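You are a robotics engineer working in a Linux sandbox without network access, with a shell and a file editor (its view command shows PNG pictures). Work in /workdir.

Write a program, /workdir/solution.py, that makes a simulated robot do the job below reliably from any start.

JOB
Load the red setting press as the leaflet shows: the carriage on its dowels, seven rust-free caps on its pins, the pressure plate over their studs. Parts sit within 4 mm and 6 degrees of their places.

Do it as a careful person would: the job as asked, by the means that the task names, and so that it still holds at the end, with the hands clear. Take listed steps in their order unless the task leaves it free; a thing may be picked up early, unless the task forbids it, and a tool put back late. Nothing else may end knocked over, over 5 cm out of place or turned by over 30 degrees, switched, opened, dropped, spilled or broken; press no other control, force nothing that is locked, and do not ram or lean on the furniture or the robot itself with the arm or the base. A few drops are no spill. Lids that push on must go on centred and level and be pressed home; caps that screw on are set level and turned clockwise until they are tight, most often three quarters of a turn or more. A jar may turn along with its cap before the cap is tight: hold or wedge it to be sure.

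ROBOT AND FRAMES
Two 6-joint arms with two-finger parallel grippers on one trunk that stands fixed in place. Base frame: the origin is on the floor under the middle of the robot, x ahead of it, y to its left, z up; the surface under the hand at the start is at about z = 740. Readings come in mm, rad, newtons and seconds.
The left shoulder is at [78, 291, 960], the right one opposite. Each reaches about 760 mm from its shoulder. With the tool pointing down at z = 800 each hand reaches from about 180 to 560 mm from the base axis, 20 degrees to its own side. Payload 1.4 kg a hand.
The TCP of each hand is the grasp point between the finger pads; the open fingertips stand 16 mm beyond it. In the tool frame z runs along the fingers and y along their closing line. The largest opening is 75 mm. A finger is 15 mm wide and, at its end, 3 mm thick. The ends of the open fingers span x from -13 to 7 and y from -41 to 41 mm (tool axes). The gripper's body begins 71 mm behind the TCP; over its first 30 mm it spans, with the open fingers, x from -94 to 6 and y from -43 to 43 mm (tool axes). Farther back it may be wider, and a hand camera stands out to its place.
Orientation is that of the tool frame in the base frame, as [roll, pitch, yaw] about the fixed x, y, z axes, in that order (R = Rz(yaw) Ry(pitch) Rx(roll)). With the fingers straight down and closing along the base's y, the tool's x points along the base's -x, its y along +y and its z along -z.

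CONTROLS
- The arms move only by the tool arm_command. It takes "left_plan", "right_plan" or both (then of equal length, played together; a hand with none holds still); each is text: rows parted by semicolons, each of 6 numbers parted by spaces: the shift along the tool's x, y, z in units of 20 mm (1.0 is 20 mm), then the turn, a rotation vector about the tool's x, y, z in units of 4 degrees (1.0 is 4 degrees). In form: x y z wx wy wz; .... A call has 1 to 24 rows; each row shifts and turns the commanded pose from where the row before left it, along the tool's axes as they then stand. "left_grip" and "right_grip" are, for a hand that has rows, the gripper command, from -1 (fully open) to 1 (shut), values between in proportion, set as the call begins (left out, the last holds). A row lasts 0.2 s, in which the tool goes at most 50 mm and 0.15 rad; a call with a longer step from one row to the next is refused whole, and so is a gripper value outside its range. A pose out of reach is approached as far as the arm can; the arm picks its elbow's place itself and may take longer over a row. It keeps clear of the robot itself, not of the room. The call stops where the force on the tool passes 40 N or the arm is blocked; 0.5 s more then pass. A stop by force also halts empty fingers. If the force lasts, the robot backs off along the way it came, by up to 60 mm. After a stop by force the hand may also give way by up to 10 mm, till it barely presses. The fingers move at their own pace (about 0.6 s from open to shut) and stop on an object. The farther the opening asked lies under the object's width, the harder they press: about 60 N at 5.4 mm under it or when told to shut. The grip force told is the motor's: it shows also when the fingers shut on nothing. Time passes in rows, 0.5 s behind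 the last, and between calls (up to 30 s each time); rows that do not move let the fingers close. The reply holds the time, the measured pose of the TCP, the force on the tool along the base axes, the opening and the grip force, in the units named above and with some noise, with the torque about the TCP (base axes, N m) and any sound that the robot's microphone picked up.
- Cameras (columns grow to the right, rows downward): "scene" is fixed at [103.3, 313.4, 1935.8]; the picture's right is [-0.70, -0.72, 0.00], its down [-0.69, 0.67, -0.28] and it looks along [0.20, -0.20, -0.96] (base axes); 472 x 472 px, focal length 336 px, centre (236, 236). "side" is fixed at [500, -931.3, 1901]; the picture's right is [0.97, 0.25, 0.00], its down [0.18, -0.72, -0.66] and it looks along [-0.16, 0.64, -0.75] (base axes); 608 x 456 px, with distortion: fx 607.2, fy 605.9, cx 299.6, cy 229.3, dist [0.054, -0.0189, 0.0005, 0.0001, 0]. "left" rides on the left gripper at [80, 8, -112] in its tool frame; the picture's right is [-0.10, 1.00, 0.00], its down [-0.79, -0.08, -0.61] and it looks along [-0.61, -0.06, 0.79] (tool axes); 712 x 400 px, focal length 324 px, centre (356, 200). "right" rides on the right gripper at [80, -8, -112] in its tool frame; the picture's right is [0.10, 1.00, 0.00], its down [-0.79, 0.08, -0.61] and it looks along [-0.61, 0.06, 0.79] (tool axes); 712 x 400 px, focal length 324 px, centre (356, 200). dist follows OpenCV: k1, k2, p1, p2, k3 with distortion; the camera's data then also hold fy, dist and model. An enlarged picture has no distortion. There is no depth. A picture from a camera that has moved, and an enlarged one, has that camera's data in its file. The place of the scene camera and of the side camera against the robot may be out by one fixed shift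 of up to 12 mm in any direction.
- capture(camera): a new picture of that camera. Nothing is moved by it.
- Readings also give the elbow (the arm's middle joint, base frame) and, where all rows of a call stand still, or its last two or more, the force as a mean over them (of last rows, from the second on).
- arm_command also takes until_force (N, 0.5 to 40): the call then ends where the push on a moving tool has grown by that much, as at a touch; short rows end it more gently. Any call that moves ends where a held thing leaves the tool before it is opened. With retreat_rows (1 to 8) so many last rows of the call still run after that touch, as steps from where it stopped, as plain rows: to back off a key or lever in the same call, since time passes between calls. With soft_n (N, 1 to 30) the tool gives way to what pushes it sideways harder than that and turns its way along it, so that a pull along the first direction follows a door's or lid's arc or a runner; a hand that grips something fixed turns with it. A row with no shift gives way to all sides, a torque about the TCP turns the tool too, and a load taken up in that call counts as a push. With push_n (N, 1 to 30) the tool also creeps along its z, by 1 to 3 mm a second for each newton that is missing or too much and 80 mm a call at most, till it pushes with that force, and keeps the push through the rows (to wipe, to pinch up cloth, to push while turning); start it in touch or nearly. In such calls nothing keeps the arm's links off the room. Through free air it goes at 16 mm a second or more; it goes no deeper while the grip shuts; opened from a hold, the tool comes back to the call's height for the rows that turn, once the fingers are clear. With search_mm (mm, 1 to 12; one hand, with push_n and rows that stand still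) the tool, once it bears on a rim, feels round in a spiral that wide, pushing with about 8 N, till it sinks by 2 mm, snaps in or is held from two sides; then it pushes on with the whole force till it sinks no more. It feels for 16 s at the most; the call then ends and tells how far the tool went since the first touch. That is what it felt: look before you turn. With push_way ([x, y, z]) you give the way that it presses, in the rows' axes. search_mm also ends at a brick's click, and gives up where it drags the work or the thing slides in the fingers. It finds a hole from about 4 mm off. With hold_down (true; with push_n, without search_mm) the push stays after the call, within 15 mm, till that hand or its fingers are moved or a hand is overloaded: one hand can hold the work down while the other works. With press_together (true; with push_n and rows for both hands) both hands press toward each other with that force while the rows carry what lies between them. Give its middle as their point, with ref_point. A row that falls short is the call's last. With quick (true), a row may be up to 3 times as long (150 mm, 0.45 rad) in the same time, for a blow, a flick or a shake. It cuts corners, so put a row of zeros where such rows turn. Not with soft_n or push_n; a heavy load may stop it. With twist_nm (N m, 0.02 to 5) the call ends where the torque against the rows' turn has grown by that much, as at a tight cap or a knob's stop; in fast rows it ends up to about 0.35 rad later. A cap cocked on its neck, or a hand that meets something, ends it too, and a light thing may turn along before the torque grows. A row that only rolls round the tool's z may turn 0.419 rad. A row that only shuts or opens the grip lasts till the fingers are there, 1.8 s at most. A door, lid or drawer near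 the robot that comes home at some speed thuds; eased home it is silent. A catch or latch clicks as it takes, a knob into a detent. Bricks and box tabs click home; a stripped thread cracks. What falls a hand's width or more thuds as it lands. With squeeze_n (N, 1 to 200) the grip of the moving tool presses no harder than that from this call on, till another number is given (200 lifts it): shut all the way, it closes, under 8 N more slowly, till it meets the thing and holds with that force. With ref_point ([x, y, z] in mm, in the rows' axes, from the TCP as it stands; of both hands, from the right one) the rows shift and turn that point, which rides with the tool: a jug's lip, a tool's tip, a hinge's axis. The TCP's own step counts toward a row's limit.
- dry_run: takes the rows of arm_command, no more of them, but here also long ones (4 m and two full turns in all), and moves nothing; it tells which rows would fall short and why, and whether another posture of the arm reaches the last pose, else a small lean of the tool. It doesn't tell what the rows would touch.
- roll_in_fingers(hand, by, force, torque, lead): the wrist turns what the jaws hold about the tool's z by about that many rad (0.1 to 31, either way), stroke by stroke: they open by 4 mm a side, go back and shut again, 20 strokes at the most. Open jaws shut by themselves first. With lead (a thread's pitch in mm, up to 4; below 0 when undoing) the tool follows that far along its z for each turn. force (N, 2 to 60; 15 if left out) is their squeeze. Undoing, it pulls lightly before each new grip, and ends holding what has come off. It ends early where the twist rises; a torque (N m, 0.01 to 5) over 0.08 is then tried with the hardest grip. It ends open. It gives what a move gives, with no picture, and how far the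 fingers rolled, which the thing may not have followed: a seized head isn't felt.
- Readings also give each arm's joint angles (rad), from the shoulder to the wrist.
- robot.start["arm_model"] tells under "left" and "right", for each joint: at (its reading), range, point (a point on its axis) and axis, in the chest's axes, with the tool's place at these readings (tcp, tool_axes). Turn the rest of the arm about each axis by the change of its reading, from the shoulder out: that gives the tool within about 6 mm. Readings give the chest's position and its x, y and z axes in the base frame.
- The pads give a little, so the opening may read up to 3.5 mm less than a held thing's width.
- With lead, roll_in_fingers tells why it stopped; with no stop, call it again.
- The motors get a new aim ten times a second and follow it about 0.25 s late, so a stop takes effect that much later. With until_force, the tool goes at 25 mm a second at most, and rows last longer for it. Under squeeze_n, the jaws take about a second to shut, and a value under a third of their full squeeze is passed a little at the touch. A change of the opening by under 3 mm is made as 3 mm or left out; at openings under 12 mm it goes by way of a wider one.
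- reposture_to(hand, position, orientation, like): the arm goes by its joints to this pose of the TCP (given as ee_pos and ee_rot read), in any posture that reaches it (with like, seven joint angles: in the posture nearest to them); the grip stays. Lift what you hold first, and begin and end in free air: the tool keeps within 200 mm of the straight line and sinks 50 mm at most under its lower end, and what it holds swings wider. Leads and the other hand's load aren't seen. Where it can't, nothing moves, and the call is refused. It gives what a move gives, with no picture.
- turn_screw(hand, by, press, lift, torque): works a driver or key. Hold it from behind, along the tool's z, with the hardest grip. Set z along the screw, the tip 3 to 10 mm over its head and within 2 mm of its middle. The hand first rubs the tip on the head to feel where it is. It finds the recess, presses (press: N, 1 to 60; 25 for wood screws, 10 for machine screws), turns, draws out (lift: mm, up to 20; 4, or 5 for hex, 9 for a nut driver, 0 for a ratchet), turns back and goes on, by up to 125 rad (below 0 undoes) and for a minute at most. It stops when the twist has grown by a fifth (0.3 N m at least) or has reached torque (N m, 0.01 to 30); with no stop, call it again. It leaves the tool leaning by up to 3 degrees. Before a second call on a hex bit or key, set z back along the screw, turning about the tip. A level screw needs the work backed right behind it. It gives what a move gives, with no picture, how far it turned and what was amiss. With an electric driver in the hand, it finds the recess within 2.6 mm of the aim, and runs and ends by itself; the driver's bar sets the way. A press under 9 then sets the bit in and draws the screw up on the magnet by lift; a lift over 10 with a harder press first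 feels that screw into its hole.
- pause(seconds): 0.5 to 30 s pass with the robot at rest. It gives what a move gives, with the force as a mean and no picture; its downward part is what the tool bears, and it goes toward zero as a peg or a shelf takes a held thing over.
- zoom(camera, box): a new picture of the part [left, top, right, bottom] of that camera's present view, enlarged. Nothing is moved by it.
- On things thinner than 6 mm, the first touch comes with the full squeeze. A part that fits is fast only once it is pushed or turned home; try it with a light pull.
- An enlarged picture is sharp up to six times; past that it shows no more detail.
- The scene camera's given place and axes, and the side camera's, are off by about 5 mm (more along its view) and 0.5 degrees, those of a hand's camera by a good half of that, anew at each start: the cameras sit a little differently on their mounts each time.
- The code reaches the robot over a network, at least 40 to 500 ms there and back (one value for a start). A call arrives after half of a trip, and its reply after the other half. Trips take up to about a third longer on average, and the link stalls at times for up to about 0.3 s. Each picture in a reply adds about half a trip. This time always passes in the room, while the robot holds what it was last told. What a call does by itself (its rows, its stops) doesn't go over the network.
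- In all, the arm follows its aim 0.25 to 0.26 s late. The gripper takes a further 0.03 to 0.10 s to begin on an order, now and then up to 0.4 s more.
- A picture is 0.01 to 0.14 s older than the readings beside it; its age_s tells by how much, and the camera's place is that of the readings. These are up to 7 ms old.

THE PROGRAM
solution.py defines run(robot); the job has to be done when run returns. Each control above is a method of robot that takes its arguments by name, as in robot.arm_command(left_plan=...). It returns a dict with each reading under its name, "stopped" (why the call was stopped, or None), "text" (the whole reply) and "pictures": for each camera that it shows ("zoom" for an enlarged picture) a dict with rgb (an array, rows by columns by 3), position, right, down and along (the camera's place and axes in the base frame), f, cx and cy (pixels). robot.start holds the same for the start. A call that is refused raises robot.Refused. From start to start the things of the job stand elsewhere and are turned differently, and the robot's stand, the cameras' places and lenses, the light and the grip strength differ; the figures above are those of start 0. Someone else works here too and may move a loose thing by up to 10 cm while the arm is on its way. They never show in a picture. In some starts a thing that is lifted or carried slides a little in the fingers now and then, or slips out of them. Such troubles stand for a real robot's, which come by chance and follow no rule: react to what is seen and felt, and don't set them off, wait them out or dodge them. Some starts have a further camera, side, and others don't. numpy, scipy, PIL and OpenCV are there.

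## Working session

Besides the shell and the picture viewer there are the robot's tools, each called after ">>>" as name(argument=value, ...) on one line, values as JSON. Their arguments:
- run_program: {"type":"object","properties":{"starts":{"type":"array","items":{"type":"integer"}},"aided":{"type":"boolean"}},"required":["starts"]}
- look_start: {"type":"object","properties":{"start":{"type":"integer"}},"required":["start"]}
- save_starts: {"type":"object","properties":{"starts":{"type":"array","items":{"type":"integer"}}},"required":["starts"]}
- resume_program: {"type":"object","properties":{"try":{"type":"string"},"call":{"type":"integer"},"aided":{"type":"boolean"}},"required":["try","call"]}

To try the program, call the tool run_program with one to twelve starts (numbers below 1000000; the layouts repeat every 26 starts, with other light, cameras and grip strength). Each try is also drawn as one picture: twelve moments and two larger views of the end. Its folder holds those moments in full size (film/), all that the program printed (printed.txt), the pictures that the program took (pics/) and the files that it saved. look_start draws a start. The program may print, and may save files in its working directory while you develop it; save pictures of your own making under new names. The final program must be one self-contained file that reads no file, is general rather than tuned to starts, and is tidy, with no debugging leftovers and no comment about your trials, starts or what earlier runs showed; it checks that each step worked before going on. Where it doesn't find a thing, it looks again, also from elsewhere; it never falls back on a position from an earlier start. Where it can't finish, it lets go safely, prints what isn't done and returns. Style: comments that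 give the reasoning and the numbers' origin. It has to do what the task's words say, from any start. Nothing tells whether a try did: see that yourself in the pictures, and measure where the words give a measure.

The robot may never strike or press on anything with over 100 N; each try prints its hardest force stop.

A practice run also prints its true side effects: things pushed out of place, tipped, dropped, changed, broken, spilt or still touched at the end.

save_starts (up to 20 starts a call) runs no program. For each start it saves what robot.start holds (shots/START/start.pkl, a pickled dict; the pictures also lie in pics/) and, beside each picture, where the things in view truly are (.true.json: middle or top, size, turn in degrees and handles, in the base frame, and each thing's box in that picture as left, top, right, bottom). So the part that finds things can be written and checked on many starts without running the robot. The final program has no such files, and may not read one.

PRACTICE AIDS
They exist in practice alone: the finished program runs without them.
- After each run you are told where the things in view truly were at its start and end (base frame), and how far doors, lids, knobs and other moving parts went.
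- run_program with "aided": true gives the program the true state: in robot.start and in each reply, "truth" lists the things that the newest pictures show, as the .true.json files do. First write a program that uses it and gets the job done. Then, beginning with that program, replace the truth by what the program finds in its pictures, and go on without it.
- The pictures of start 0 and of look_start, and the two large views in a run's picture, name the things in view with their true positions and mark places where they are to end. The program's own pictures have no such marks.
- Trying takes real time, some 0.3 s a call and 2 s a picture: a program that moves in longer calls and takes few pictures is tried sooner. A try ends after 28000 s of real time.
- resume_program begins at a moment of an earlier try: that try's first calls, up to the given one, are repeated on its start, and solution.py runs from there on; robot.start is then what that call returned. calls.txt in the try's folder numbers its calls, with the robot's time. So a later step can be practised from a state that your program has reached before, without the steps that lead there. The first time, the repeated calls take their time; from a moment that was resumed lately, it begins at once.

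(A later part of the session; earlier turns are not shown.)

```bash
cd /workdir && ls -la . src dev && wc -l src/*.py && cat dev/build.sh && cat src/a_geom.py src/b_shapes.py src/c_things.py
```

```text
.:
total 120
drwxr-xr-x  9 agent agent  4096 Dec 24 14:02 .
drwxr-xr-x 22 root  root   4096 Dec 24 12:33 ..
drwxr-xr-x  2 agent agent  4096 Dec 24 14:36 dev
drwxr-xr-x  2 agent agent  4096 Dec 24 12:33 pics
drwxr-xr-x 44 agent agent  4096 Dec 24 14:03 runs
drwxr-xr-x 28 agent agent  4096 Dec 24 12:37 shots
-rw-r--r--  1 agent agent   269 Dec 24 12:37 show.py
-rw-r--r--  1 agent agent 77935 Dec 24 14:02 solution.py
drwxr-xr-x  2 agent agent  4096 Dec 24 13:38 src
drwxr-xr-x  2 agent agent  4096 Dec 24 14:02 src_v1
drwxr-xr-x  3 agent agent  4096 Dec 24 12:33 start0

dev:
total 116
drwxr-xr-x 2 agent agent 4096 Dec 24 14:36 .
drwxr-xr-x 9 agent agent 4096 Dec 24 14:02 ..
-rw-r--r-- 1 agent agent 1515 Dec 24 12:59 ba.py
-rw-r--r-- 1 agent agent  974 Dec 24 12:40 base.py
-rw-r--r-- 1 agent agent 1673 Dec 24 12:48 base2.py
-rwxr-xr-x 1 agent agent  183 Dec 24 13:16 build.sh
-rw-r--r-- 1 agent agent  735 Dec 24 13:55 crop.py
-rw-r--r-- 1 agent agent 1918 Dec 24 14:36 env.py
-rw-r--r-- 1 agent agent 4061 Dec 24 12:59 fit0.py
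-rw-r--r-- 1 agent agent 1094 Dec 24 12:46 layouts.py
-rw-r--r-- 1 agent agent  606 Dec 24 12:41 mont.py
-rw-r--r-- 1 agent agent  674 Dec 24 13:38 pics.py
-rw-r--r-- 1 agent agent 3307 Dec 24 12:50 pmodel.py
-rw-r--r-- 1 agent agent 1282 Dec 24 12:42 rect.py
-rwxr-xr-x 1 agent agent  248 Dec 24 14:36 s.sh
-rw-r--r-- 1 agent agent 3912 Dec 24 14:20 t_ba.py
-rw-r--r-- 1 agent agent 1522 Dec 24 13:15 t_ekf.py
-rw-r--r-- 1 agent agent 1187 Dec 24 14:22 t_err.py
-rw-r--r-- 1 agent agent 2354 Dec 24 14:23 t_err2.py
-rw-r--r-- 1 agent agent 1322 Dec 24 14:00 t_hard.py
-rw-r--r-- 1 agent agent 1979 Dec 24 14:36 t_plan.py
-rw-r--r-- 1 agent agent  626 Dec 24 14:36 t_press.py
-rw-r--r-- 1 agent agent 2220 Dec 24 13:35 t_rows.py
-rw-r--r-- 1 agent agent 3010 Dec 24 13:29 t_scan.py
-rw-r--r-- 1 agent agent 1697 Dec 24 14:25 t_score.py
-rw-r--r-- 1 agent agent 5163 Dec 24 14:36 x_debug.py
-rw-r--r-- 1 agent agent 1164 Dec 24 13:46 x_step.py
-rw-r--r-- 1 agent agent 1088 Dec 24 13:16 x_survey.py

src:
total 108
drwxr-xr-x 2 agent agent  4096 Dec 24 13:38 .
drwxr-xr-x 9 agent agent  4096 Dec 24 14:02 ..
-rw-r--r-- 1 agent agent  4827 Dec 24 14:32 a_geom.py
-rw-r--r-- 1 agent agent  5048 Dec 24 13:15 b_shapes.py
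-rw-r--r-- 1 agent agent  5683 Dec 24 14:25 c_things.py
-rw-r--r-- 1 agent agent 10146 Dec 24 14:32 d_vision.py
-rw-r--r-- 1 agent agent  3141 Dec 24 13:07 e_belief.py
-rw-r--r-- 1 agent agent  6362 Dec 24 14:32 f_arm.py
-rw-r--r-- 1 agent agent 11068 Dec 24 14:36 g_plan.py
-rw-r--r-- 1 agent agent 14992 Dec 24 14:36 h_world.py
-rw-r--r-- 1 agent agent 24490 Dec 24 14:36 i_job.py
  136 src/a_geom.py
  107 src/b_shapes.py
  124 src/c_things.py
  194 src/d_vision.py
   78 src/e_belief.py
  140 src/f_arm.py
  220 src/g_plan.py
  256 src/h_world.py
  476 src/i_job.py
 1731 total
#!/bin/bash
# usage: build.sh [extra dev files]
cd /workdir; cat src/[a-z]_*.py "$@" > solution.py; python3 -c "import ast;ast.parse(open('solution.py').read())" && wc -l solution.py
import functools
import itertools
import math

import cv2
import numpy as np
from scipy.spatial import ConvexHull
from scipy.spatial.transform import Rotation

# ======================================================================================
# Frames.  Lengths are in mm, angles in rad; a pose is a 4 x 4 matrix.
# ======================================================================================
DEG = math.pi / 180
UP = np.array([0.0, 0.0, 1.0])
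HANDS = ("left", "right")


def pose(p=(0, 0, 0), R=None):
    T = np.eye(4)
    T[:3, 3] = p
    if R is not None:
        T[:3, :3] = R
    return T


def inv(T):
    return pose(-T[:3, :3].T @ T[:3, 3], T[:3, :3].T)


def apply(T, P):
    return np.asarray(P, float) @ T[:3, :3].T + T[:3, 3]


def turn(v):
    return cv2.Rodrigues(np.asarray(v, float))[0]


def turn_vector(R):
    return Rotation.from_matrix(R).as_rotvec()


def rot_z(a):
    return turn([0.0, 0.0, a])


def flat(x, y, z, yaw=0.0):
    """Pose of a thing that stands upright."""
    return pose((x, y, z), rot_z(yaw))


def yaw_of(T):
    return math.atan2(T[1, 0], T[0, 0])


def lean_of(T):
    return math.acos(min(1.0, max(-1.0, T[2, 2])))


def wrap(a, period=2 * math.pi):
    return (a + period / 2) % period - period / 2


def unit(v):
    return v / np.maximum(np.linalg.norm(v, axis=-1, keepdims=True), 1e-9)


def nudge(T, d):
    """T shifted by d[:3] and turned by d[3:] about its own origin, both along the outer axes."""
    return pose(T[:3, 3] + d[:3], turn(d[3:]) @ T[:3, :3])


def offset(A, B):
    """The d for which nudge(A, d) is B."""
    return np.r_[B[:3, 3] - A[:3, 3], turn_vector(B[:3, :3] @ A[:3, :3].T)]


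def shifted(T, v):
    return pose(T[:3, 3] + v, T[:3, :3])


def tool_axes(heading, tilt):
    """Fingers down with the camera at the back, then swung forward by tilt, toward heading.
    The closing line stays level, so an upright round thing can be held at any tilt."""
    return rot_z(heading) @ turn([0.0, -tilt, 0.0]) @ np.diag([-1.0, 1.0, -1.0])


# ======================================================================================
# Arm kinematics.  Link sizes and joint ranges are those of robot.start["arm_model"].
# Joints here: azimuth, shoulder, elbow, wrist pitch, wrist swing, roll (the last two 0 when straight).
# ======================================================================================
ARM_BASE = {"left": np.array([60.0, 300.0, 960.0]), "right": np.array([60.0, -300.0, 960.0])}
SHOULDER_OUT, UPPER_ARM, FOREARM, FOREARM_BEND = 20.0, 264.0, 252.3, 0.2398
WRIST_LINK, TCP_ALONG, TCP_ASIDE = 74.0, 166.2, 44.3
JOINT_LOW = np.array([-2.58, -1.536, 0.035, -1.536, -1.536, -2.059])
JOINT_HIGH = np.array([2.58, 2.059, 3.054, 1.536, 1.536, 2.059])


def forward(hand, q):
    """Tool pose, a point on each joint's axis, and those axes."""
    out = np.array([math.cos(q[0]), math.sin(q[0]), 0.0])
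    side = np.array([-out[1], out[0], 0.0])
    way = lambda a: math.sin(a) * out + math.cos(a) * UP
    pitch = q[1] + q[2] + q[3]
    shoulder = ARM_BASE[hand] + SHOULDER_OUT * out
    elbow = shoulder + UPPER_ARM * way(q[1])
    wrist = elbow + FOREARM * way(q[1] + q[2] - FOREARM_BEND)
    knuckle = wrist + WRIST_LINK * way(pitch)
    x0 = way(pitch + math.pi / 2)
    z = math.cos(q[4]) * way(pitch) + math.sin(q[4]) * side
    y0 = math.cos(q[4]) * side - math.sin(q[4]) * way(pitch)
    x = math.cos(q[5]) * x0 + math.sin(q[5]) * y0
    y = math.cos(q[5]) * y0 - math.sin(q[5]) * x0
    T = pose(knuckle + TCP_ALONG * z + TCP_ASIDE * x, np.array([x, y, z]).T)
    return (T, np.array([ARM_BASE[hand], shoulder, elbow, wrist, knuckle, knuckle]),
            np.array([UP, side, side, side, -x0, z]))


def inverse(hand, T):
    """Joint angles (elbow up) for a tool pose; where the links are too short, the elbow comes out straight."""
    x, z = T[:3, 0], T[:3, 2]
    k = T[:3, 3] - TCP_ALONG * z - TCP_ASIDE * x - ARM_BASE[hand]
    azimuth = math.atan2(k[1], k[0])
    out = np.array([math.cos(azimuth), math.sin(azimuth), 0.0])
    side = np.array([-out[1], out[0], 0.0])
    swing = math.asin(max(-1.0, min(1.0, z @ side)))
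    pitch = math.atan2(z @ out, z[2]) % (2 * math.pi)
    r = k @ out - SHOULDER_OUT - WRIST_LINK * math.sin(pitch)
    h = k[2] - WRIST_LINK * math.cos(pitch)
    c = (r * r + h * h - UPPER_ARM ** 2 - FOREARM ** 2) / (2 * UPPER_ARM * FOREARM)
    c = max(-1.0, min(1.0, c))
    bend = math.acos(c)
    shoulder = math.atan2(r, h) - math.atan2(FOREARM * math.sin(bend), UPPER_ARM + FOREARM * c)
    x0 = math.cos(pitch) * out - math.sin(pitch) * UP
    y0 = math.cos(swing) * side - math.sin(swing) * (math.sin(pitch) * out + math.cos(pitch) * UP)
    elbow = bend + FOREARM_BEND
    return np.array([azimuth, shoulder, elbow, pitch - shoulder - elbow, swing, math.atan2(x @ y0, x @ x0)])


# ======================================================================================
# Shapes.  A shape has edges (to be matched with pictures) and convex solids (which hide
# edges and which the arm must keep clear of), all in its own frame.
# ======================================================================================
class Solid:
    """The convex hull of some points, kept as half spaces."""

    def __init__(self, points):
        self.points = points = np.asarray(points, float)
        planes = ConvexHull(points).equations
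        planes = planes[np.unique(np.round(planes, 3) + 0.0, axis=0, return_index=True)[1]]
        self.n, self.d = planes[:, :3], planes[:, 3]
        self.low, self.high = points.min(0), points.max(0)
        self.middle = (self.low + self.high) / 2
        self.radius = np.linalg.norm(points - self.middle, axis=1).max()

    def distance(self, P):
        """Signed distance; round corners it comes out a little short, which is the safe side."""
        return (P @ self.n.T + self.d).max(-1)

    def hides(self, eye, P, grow):
        """Which points P lie behind the solid (made larger by grow) as seen from eye."""
        ray = P - eye
        t = np.clip(ray @ (self.middle - eye) / (ray * ray).sum(1), 0, 1)
        near = np.linalg.norm(eye + t[:, None] * ray - self.middle, axis=1) < self.radius + 2 * abs(grow)
        hidden = np.zeros(len(P), bool)
        if near.any():
            rate = ray[near] @ self.n.T
            rate[np.abs(rate) < 1e-9] = 1e-9
            cut = -(self.n @ eye + self.d - grow) / rate
            enter = np.where(rate < 0, cut, 0.0).max(1)
            leave = np.where(rate > 0, cut, 1.0).min(1)
            hidden[near] = enter < leave
        return hidden


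def box_points(x, y, z):
    return [(a, b, c) for a in x for b in y for c in z]


def ring_points(centre, profile, n=12):
    a = np.arange(n) * 2 * math.pi / n
    return np.vstack([np.c_[centre[0] + r * np.cos(a), centre[1] + r * np.sin(a), np.full(n, z)] for r, z in profile])


def hexagon(radius):
    return [(radius * math.cos(a), radius * math.sin(a)) for a in (30 + 60 * np.arange(6)) * DEG]


class Shape:
    def __init__(self, spacing):
        self.spacing = spacing
        self.points, self.steps = np.zeros((0, 3)), np.zeros((0, 3))
        self.cones, self.bends, self.solids = [], [], []

    def line(self, *corners):
        for a, b in zip(np.array(corners, float), np.array(corners[1:], float)):
            n = max(1, round(np.linalg.norm(b - a) / self.spacing))
            self._add(a + np.outer(np.arange(n) + 0.5, b - a) / n, np.tile((b - a) / n, (n, 1)))

    def circle(self, centre, r, z):
        self._add(*self._ring(centre, r, z))

    def lathe(self, centre, profile, rims=()):
        """A convex turned body; profile is (radius, height) from below, rims are its sharp rings."""
        self.cones += [(*centre, *a, *b) for a, b in zip(profile, profile[1:])]
        self.solids.append(Solid(ring_points(centre, profile)))
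        for i in rims:
            self.circle(centre, *profile[i])
        for i in set(range(1, len(profile) - 1)) - set(rims):
            points, steps = self._ring(centre, *profile[i])
            out = np.cross(unit(steps), UP)
            faces = [out * (b[1] - a[1]) - UP * (b[0] - a[0]) for a, b in (profile[i - 1:i + 1], profile[i:i + 2])]
            self.bends.append((points, steps, *faces))

    def block(self, points):
        self.solids.append(Solid(points))

    def _ring(self, centre, r, z):
        n = max(12, round(2 * math.pi * r / self.spacing))
        a = np.arange(n) * 2 * math.pi / n
        return ring_points(centre, [(r, z)], n), np.c_[-np.sin(a), np.cos(a), 0 * a] * 2 * math.pi * r / n

    def _add(self, points, steps):
        self.points, self.steps = np.vstack([self.points, points]), np.vstack([self.steps, steps])

    def edges(self, eye):
        """Edge samples and their steps: the sharp edges, and the turned bodies' outlines seen from eye."""
        points, steps = [self.points], [self.steps]
        for x, y, r0, z0, r1, z1 in self.cones:
            graze = (r0 + (r1 - r0) / (z1 - z0) * (eye[2] - z0)) / max(math.hypot(eye[0] - x, eye[1] - y), 1e-6)
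            if abs(graze) >= 1:
                continue
            n = max(1, round(math.hypot(r1 - r0, z1 - z0) / self.spacing))
            for sign in (-1, 1):
                a = math.atan2(eye[1] - y, eye[0] - x) + sign * math.acos(graze)
                start = np.array([x + r0 * math.cos(a), y + r0 * math.sin(a), z0])
                step = np.array([(r1 - r0) * math.cos(a), (r1 - r0) * math.sin(a), z1 - z0]) / n
                points.append(start + np.outer(np.arange(n) + 0.5, step))
                steps.append(np.tile(step, (n, 1)))
        for ring, step, below, above in self.bends:
            outline = ((eye - ring) * below).sum(1) * ((eye - ring) * above).sum(1) < 0
            points.append(ring[outline])
            steps.append(step[outline])
        return np.vstack(points), np.vstack(steps)


# ======================================================================================
# The things.  Their sizes are measured in the hand cameras' pictures.  Each frame has its
# origin in the middle of the thing's underside; the press's lies on the table under the centre
# pin's place, with x toward its rear and y toward its left.
# ======================================================================================
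TABLE = 740.0
BED, DOWEL_TOP, COLLAR, PIN_TOP = 34.0, 52.0, 13.0, 59.0
CAP_RADIUS, CAP_SHOULDER, CAP_TOP, STUD_RADIUS = 18.5, 62.7, 77.6, 7.5
TRAY_HALF, TRAY_FLOOR = (131.0, 68.0), 6.0
PINS = [(0.0, 0.0)] + hexagon(50.0)


def press_shape():
    s = Shape(4.0)
    front, head, rear, inner, outer, base = -105.6, 141.7, 273.0, 139.5, 151.4, 22.0
    for x, y, z in (((-80, 88), (-88, 88), (base, BED)),                  # bed
                    ((head, rear), (-outer, outer), (251, 276)),          # head
                    ((177, 228), (-25, 25), (276, 390))):                 # cylinder
        s.line(*[(x[i], y[j], z[1]) for i, j in ((0, 0), (1, 0), (1, 1), (0, 1), (0, 0))])
        s.block(box_points(x, y, z))
    s.block(box_points((front, rear), (-outer, outer), (0, base)))
    s.block(box_points((rear - 12, rear), (-outer, outer), (0, 251)))
    s.block(ring_points((200, 0), [(56, 160), (56, 251)]))                # ram
    s.block(box_points((185, 220), (-150, -25), (276, 380)))              # room for the hose
    s.line((front, -outer, 0), (front, outer, 0))
    s.line((front, -inner, base), (front, inner, base))
    for k in (-1, 1):
        s.lathe((52, 66 * k), [(3, BED), (3, DOWEL_TOP)], [1])
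        s.circle((-68.3, 76.8 * k), 4, BED)                               # screw heads
        s.circle((-90.4, 116.1 * k), 5, base + 0.5)
        s.circle((113, 116.1 * k), 5, base + 0.5)
        s.block([(x, y * k, z) for y in (inner, outer)                    # side wall
                 for x, z in ((front, 0), (front, 85), (head, 251), (rear, 251), (rear, 0))])
        for y in (inner, outer):
            s.line((front, y * k, base), (front, y * k, 85), (head, y * k, 251))
        s.line((front, inner * k, 85), (front, outer * k, 85))
        s.line((front, outer * k, 0), (rear, outer * k, 0), (rear, outer * k, 276))
        s.line((front, inner * k, base), (rear - 12, inner * k, base))
        s.line(*[(x, 128.4 * k, z) for x, z in ((218.6, 61.3), (-56, 61.3), (-56, 71.8), (218.6, 71.8))])
        s.block(box_points((-56, 218.6), (129 * k, inner * k), (61.3, 71.8)))     # lamp strip
        s.line(*[(x, y * k, 29) for x, y in ((240, 52.1), (94, 52.1), (94, 64.3), (240, 64.3))])   # rail
        s.block(ring_points((205, 82 * k), [(9, base), (9, 251)], 6))     # post
    return s


def carriage_shape():
    s = Shape(2.5)
    rim = [(68, -78), (68, 78), (-12, 78), (-68, 40), (-68, -40), (-12, -78)]
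    s.line(*[(*c, 5) for c in rim + rim[:1]])
    s.block([(*c, z) for c in rim for z in (0, 5)])
    for k in (-1, 1):
        s.circle((52, 66 * k), 5, 5)
    for c in PINS:
        s.lathe(c, [(17.8, 5), (17.8, COLLAR)], [0, 1])
        s.lathe(c, [(13.7, COLLAR), (13.7, 37.7), (5.4, PIN_TOP)], [1, 2])
    return s


def plate_shape():
    s = Shape(2.5)
    s.lathe((0, 0), [(68, 0), (68, 6.5)], [1])
    for c in PINS[1:]:
        s.circle(c, 9.6, 6.5)
    s.lathe((0, 0), [(14.8, 7), (14.8, 34), (14, 36)], [0])
    return s


def cap_shape():
    s = Shape(2.0)
    s.lathe((0, 0), [(CAP_RADIUS, 0), (CAP_RADIUS, 52), (15.7, 58.6), (10.3, CAP_SHOULDER)], [0])
    s.lathe((0, 0), [(STUD_RADIUS, CAP_SHOULDER), (STUD_RADIUS, CAP_TOP)], [0, 1])
    return s


def tray_shape():
    s = Shape(4.0)
    x, y = TRAY_HALF
    for z in (0, 30):
        s.line((-x, -y, z), (x, -y, z), (x, y, z), (-x, y, z), (-x, -y, z))
    s.block(box_points((-x, x), (-y, y), (0, 30)))
    return s


def bench_shape():
    """What stands round the press, in the press's frame; it is only kept clear of."""
    s = Shape(4.0)
    s.block(box_points((-228, 468), (-548, 652), (-40, 0)))               # table top
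    s.block(box_points((468, 600), (-1000, 1000), (-40, 900)))            # wall
    s.block([(x, y, z) for y in (190, 625) for x, z in ((200, 0), (330, 320), (468, 320), (468, 0))])   # leaflet
    s.block(box_points((265, 445), (-385, -255), (0, 25)))                # calculator
    s.block(box_points((355, 445), (-525, -435), (0, 260)))               # radio
    s.block(box_points((-228, 468), (-1000, -585), (-40, 80)))            # the next bench with its crate
    return s


def trunk_shape():
    """The board that carries the arms and the mast behind it, in the base frame."""
    s = Shape(4.0)
    s.block(box_points((-100, 141), (-448, 448), (800, 870)))
    s.block(box_points((-80, 10), (-40, 40), (870, 2000)))
    return s


# A finger's cross sections in the tool frame: z, least x, thickness.  Its straight edge is at x = 6.
FINGER = np.array([(16, -7.5, 3), (-11, -32, 7.6), (-45, -70, 22), (-64, -94, 28)])


@functools.cache
def gripper_shape(gap):
    s = Shape(2.5)
    for k in (-1, 1):
        y = lambda t: k * (gap / 2 + t)
        s.line((-53.7, y(2.6), -36), (-7.5, y(0.1), 15.6), (5.9, y(0), 15.6), (5.9, y(2.9), 15.6),
               (5.9, y(7.65), -11), (5.9, y(21.9), -45))
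        for pair in zip(FINGER, FINGER[1:]):
            s.block([p for z, x, t in pair for p in box_points((x, 6), (y(0), y(t)), (z,))])
    s.block(box_points((-94, 6), (-80, 80), (-100, -64)))
    return s


SHAPES = {"press": press_shape(), "carriage": carriage_shape(), "plate": plate_shape(), "cap": cap_shape(),
          "tray": tray_shape(), "bench": bench_shape(), "trunk": trunk_shape()}
```

```bash
cd /workdir && cat src/d_vision.py src/e_belief.py
```

```text
# ======================================================================================
# Vision: a shape's edges are laid onto the edges of a picture.
# ======================================================================================
def camera_pose(data):
    axes = np.array([data["right"], data["down"], data["along"]], float).T
    return pose(data["position"], Rotation.from_matrix(axes).as_matrix())


class Picture:
    def __init__(self, data, camera):
        self.camera, self.rgb = camera, np.ascontiguousarray(data["rgb"][..., :3])
        self.f, self.centre = data["f"], np.array([data["cx"], data["cy"]])
        if np.any(data.get("dist", 0)):
            lens = lambda fy: np.array([[self.f, 0, data["cx"] - 0.5], [0, fy, data["cy"] - 0.5], [0, 0, 1]])
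            self.rgb = cv2.undistort(self.rgb, lens(data.get("fy", self.f)), np.array(data["dist"], float),
                                     None, lens(self.f))
        self.size = np.array(self.rgb.shape[1::-1])
        self.image = cv2.GaussianBlur(self.rgb.astype(np.float32), (0, 0), 0.7)
        # Most of a picture is plain, so its median slope is its grain; an edge has to stand out from that.
        self.faint = 1.2 + 2.0 * float(np.median(np.sqrt((self.slope(1, 0) ** 2).mean(2))))
        self._maps = {}

    def slope(self, *way):
        return cv2.Sobel(self.image, -1, *way) / 8

    def pixels(self, Q):
        return self.centre + self.f * Q[..., :2] / np.maximum(Q[..., 2:], 1.0)

    def shows(self, Q, border=3):
        u = self.pixels(Q)
        return (Q[..., 2] > 20) & (u > border).all(-1) & (u < self.size - border).all(-1)

    def edge_strength(self, u, normals, blur):
        """How much edge with these normals lies near the pixels u (last but one axis: the samples)."""
        if not self._maps:
            x, y = self.slope(1, 0), self.slope(0, 1)
            g = np.array([((x * math.cos(a) + y * math.sin(a)) ** 2).mean(2) for a in np.arange(8) * math.pi / 8])
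            g = 255 * g / (g + 2 * self.faint ** 2)
            self._maps[0] = np.maximum(g - np.roll(g, 4, 0), 0).astype(np.uint8)     # texture, strong both ways, cancels
        if blur not in self._maps:
            self._maps[blur] = np.array([np.pad(cv2.GaussianBlur(m, (0, 0), blur), 1) for m in self._maps[0]])
        way = np.round(np.arctan2(normals[:, 1], normals[:, 0]) * 8 / math.pi).astype(int) % 8
        v = np.clip(u + 1, 0, self.size + 1).astype(np.int32)
        return self._maps[blur][way, v[..., 1], v[..., 0]]

    def crossings(self, u, normals, reach):
        """Offsets and strengths (0 to 1) of the edges that cross each normal within reach pixels."""
        along = np.arange(-reach - 1, reach + 1.01, 0.5)
        profile = 0
        for aside in range(-2, 3):
            at = u[:, None] - 0.5 + along[:, None] * normals[:, None] + aside * normals[:, None, ::-1] * (1, -1)
            profile = profile + cv2.remap(self.image, at.astype(np.float32), None, cv2.INTER_LINEAR,
                                          borderMode=cv2.BORDER_REPLICATE) / 5
        slope = np.sqrt(((profile[:, 2:] - profile[:, :-2]) ** 2).mean(2))
        a, b, c = slope[:, :-2], slope[:, 1:-1], slope[:, 2:]
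        peak = (b > a) & (b >= c)
        return (along[2:-2] + peak * 0.25 * (a - c) / np.minimum(a - 2 * b + c, -1e-6),
                peak * b ** 2 / (b ** 2 + self.faint ** 2))


def unhidden(Q, blockers):
    """Which points of the camera's frame no blocker (shape, pose in that frame, growth) hides."""
    free = np.ones(len(Q), bool)
    for shape, X, grow in blockers:
        back = inv(X)
        local = apply(back, Q)
        for solid in shape.solids:
            i = np.flatnonzero(free)
            free[i[solid.hides(back[:3, 3], local[i], grow)]] = False
    return free


class Outline:
    """The edge samples that a picture should show of a shape at the pose X in the camera's frame."""

    def __init__(self, picture, shape, X, blockers=(), border=3):
        self.picture = picture
        points, steps = shape.edges(inv(X)[:3, 3])
        Q = apply(X, points)
        keep = unhidden(Q, [(shape, X, -0.5)])
        whole = keep.sum()
        keep &= picture.shows(Q, border)
        keep[keep] = unhidden(Q[keep], blockers)
        self.points, self.steps, self.share = points[keep], steps[keep], keep.sum() / max(whole, 1)
        self.put(X)

    def put(self, X):
        """Pixels, normals, weights (one for 4 pixels of edge) and the pixels' rates for a nudge of X."""
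        self.X, Q, half = X, apply(X, self.points), self.steps @ X[:3, :3].T / 2
        self.u = self.picture.pixels(Q)
        run = self.picture.pixels(Q + half) - self.picture.pixels(Q - half)
        self.normals = unit(run)[:, ::-1] * (-1, 1)
        self.weights = np.minimum(1.0, np.linalg.norm(run, axis=1) / 4)
        depth = np.maximum(Q[:, 2, None, None], 1.0)
        shift = (np.eye(2, 3) - Q[:, :2, None] * UP / depth) * self.picture.f / depth
        self.rates = np.concatenate([shift, np.cross((Q - X[:3, 3])[:, None], shift)], 2)

    def guesses(self, spread):
        """The few best poses on a grid over 3 sigma of spread, and the grid's step in pixels."""
        root = np.linalg.cholesky(spread)
        moves = self.rates @ root
        size, ways = np.linalg.eigh(np.einsum("nij,nik->jk", moves, moves) / len(moves))
        size, step = np.sqrt(np.maximum(size, 1e-9)), 2.0
        while np.prod(2 * np.round(3 * size / step) + 1) > 12000:
            step += 1.0
        axes = [np.arange(-n, n + 1) * step / s for n, s in zip(np.round(3 * size / step), size)]
        grid = np.stack(np.meshgrid(*axes), -1).reshape(-1, 6)
        grid = grid[np.linalg.norm(grid, axis=1) < 3.6]
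        some = slice(None, None, 1 + len(moves) // 250)
        merit = np.concatenate([
            self.picture.edge_strength(self.u[some] + np.tensordot(part, moves[some] @ ways, (1, 2)),
                                       self.normals[some], 0.6 * step) @ self.weights[some]
            for part in np.array_split(grid, 1 + len(grid) // 1000)])
        merit *= 1 - 0.01 * (grid ** 2).sum(1)
        found = []
        while len(found) < 4 and merit.max() > 0.6 * (found[0][0] if found else 0):
            best = grid[merit.argmax()]
            found.append((merit.max(), nudge(self.X, root @ ways @ best)))
            merit[np.linalg.norm((grid - best) * size, axis=1) < 2.1 * step] = 0
        return [X for _, X in found] or [self.X], step

    def settle(self, prior, spread, widths):
        """Pulls the samples onto the picture's edges, with a catch range (pixels) that narrows."""
        stiffness = np.linalg.inv(spread)
        for width in widths:
            at, strength = self.picture.crossings(self.u, self.normals, int(3 * width) + 1)
            J, d, back = np.einsum("ni,nij->nj", self.normals, self.rates), np.zeros(6), offset(prior, self.X)
            for _ in range(4):
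                near = strength * np.exp(-0.5 * ((at - (J @ d)[:, None]) / width) ** 2)
                total = near.sum(1) + 1e-9
                miss = (near * at).sum(1) / total
                pull = J.T * (self.weights * total / (total + 0.15) / width ** 2)
                d = np.linalg.solve(pull @ J + stiffness, pull @ miss - stiffness @ back)
            self.put(nudge(self.X, d))
        # score: the share of the outline that lies on an edge; info and rest: what the picture alone says.
        self.score = float(near.max(1) @ self.weights / self.weights.sum())
        self.info = pull @ J + np.diag([1e-5] * 3 + [1e-1] * 3)
        self.rest = np.linalg.solve(self.info, pull @ (miss - J @ d))
        return self


def fit(picture, shape, X, spread, blockers):
    """The best Outline near the pose X, which is known to the covariance spread; None if too little shows."""
    first = Outline(picture, shape, X, blockers)
    if first.weights.sum() < 15:
        return None
    guesses, step = first.guesses(spread)
    best = None
    for guess in guesses:
        first.put(guess)
        first.settle(X, spread, [w for w in (7, 5, 3.5, 2.5, 1.7) if w <= step])
        again = Outline(picture, shape, first.X, blockers)
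        if again.weights.sum() >= 15:
            again.settle(X, spread, (1.3, 1.0, 1.0))
            d = offset(X, again.X)
            again.surprise = float(d @ np.linalg.solve(spread, d))
            again.merit = again.score - 0.005 * again.surprise
            if best is None or again.merit > best.merit:
                best = again
    return best


def scan(picture, shape, places, step, stances, count):
    """Merits and poses of the likeliest ways for a shape to rest on places (step mm apart) in these stances."""
    view = inv(picture.camera.world())
    places = places[picture.shows(apply(view, places), 0)]
    if not len(places):
        return []
    distance = np.linalg.norm(apply(view, places), axis=1).mean()
    blur = max(2.0, round(0.5 * step * picture.f / distance))
    merit, best = np.zeros(len(places)), np.zeros(len(places), int)
    # Within a tile of a tenth of the distance the outline keeps its form.
    tiles = np.unique(np.round(places / (0.1 * distance)), axis=0, return_inverse=True)[1].ravel()
    for tile in range(tiles.max() + 1):
        i = np.flatnonzero(tiles == tile)
        middle = places[i].mean(0)
        for k, stance in enumerate(stances):
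            o = Outline(picture, shape, view @ shifted(stance, middle), border=-1e4)
            some = slice(None, None, 1 + len(o.u) // 120)
            if len(o.u) < 10:
                continue
            Q = apply(o.X, o.points[some]) + ((places[i] - middle) @ view[:3, :3].T)[:, None]
            m = picture.edge_strength(picture.pixels(Q), o.normals[some], blur) @ o.weights[some]
            m /= o.weights[some].sum()
            best[i] = np.where(m > merit[i], k, best[i])
            merit[i] = np.maximum(m, merit[i])
    found = []
    while len(found) < count and merit.max() > 0:
        i = merit.argmax()
        found.append((merit[i], shifted(stances[best[i]], places[i])))
        merit[np.linalg.norm(places - places[i], axis=1) < 22] = 0
    return found


# ======================================================================================
# Belief: one Kalman filter over the arms' errors, the cameras' places and the things' poses.
# Only relative poses are ever seen, so they have to share one covariance.
# ======================================================================================
def skew(p):
    return np.cross(np.eye(3), p)


class Belief:
    def __init__(self):
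        self.P, self.parts = np.zeros((0, 0)), []

    def add(self, part, sigma):
        part.index = len(self.P) + np.arange(len(sigma))
        self.P = np.pad(self.P, (0, len(sigma)))
        self.parts.append(part)
        self.forget(part.index, sigma)

    def forget(self, index, sigma, keep=0.0):
        self.P[index] *= keep
        self.P[:, index] *= keep
        self.P[index, index] += (1 - keep ** 2) * np.square(sigma)

    def seen_from(self, camera, frame):
        """A frame's pose in a camera's frame, and its rates for the state."""
        C, T = camera.world(), frame.world()
        J = frame.twists() - camera.twists()
        return inv(C) @ T, np.vstack([C[:3, :3].T @ (J[:3] - skew(T[:3, 3]) @ J[3:]), C[:3, :3].T @ J[3:]])

    def predict(self, camera, frame):
        X, H = self.seen_from(camera, frame)
        return X, H @ self.P @ H.T + np.diag(np.square([0.3] * 3 + [0.002] * 3))

    def measure(self, camera, frame, outline):
        # Neighbouring samples share their errors, and the shapes are only good to 0.2 mm and 0.1 degree.
        noise = 3 * np.linalg.inv(outline.info) + np.diag(np.square([0.2] * 3 + [0.1 * DEG] * 3))
        done = np.zeros(len(self.P))
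        for _ in range(3):
            X, H = self.seen_from(camera, frame)
            gain = self.P @ H.T @ np.linalg.inv(H @ self.P @ H.T + noise)
            change = gain @ (offset(X, outline.X) + outline.rest + H @ done)
            for part in self.parts:
                part.shift((change - done)[part.index])
            done = change
        self.P = self.P - gain @ H @ self.P
        self.P = (self.P + self.P.T) / 2


class Frame:
    """An uncertain pose: in the base frame, or in the tool frame of the arm that it rides on."""

    def __init__(self, belief, T, sigma, arm=None):
        self.belief, self.T, self.arm = belief, T, arm
        belief.add(self, sigma)

    def put(self, T, sigma, arm=None):
        self.T, self.arm = T, arm
        self.belief.forget(self.index, sigma)

    def shift(self, d):
        self.T = nudge(self.T, d)

    def world(self):
        return self.arm.tool() @ self.T if self.arm else self.T

    def twists(self):
        """The frame's motion (shift at the base's origin, turn) for each number of the state."""
        J = self.arm.twists() if self.arm else np.zeros((6, len(self.belief.P)))
        R = self.arm.tool()[:3, :3] if self.arm else np.eye(3)
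        J[:, self.index] = np.block([[R, skew(self.world()[:3, 3]) @ R], [0 * R, R]])
        return J


def sigma(shift, height, lean, yaw):
    """Standard deviations of a pose, from mm and degrees."""
    return np.array([shift, shift, height, lean * DEG, lean * DEG, yaw * DEG])
```

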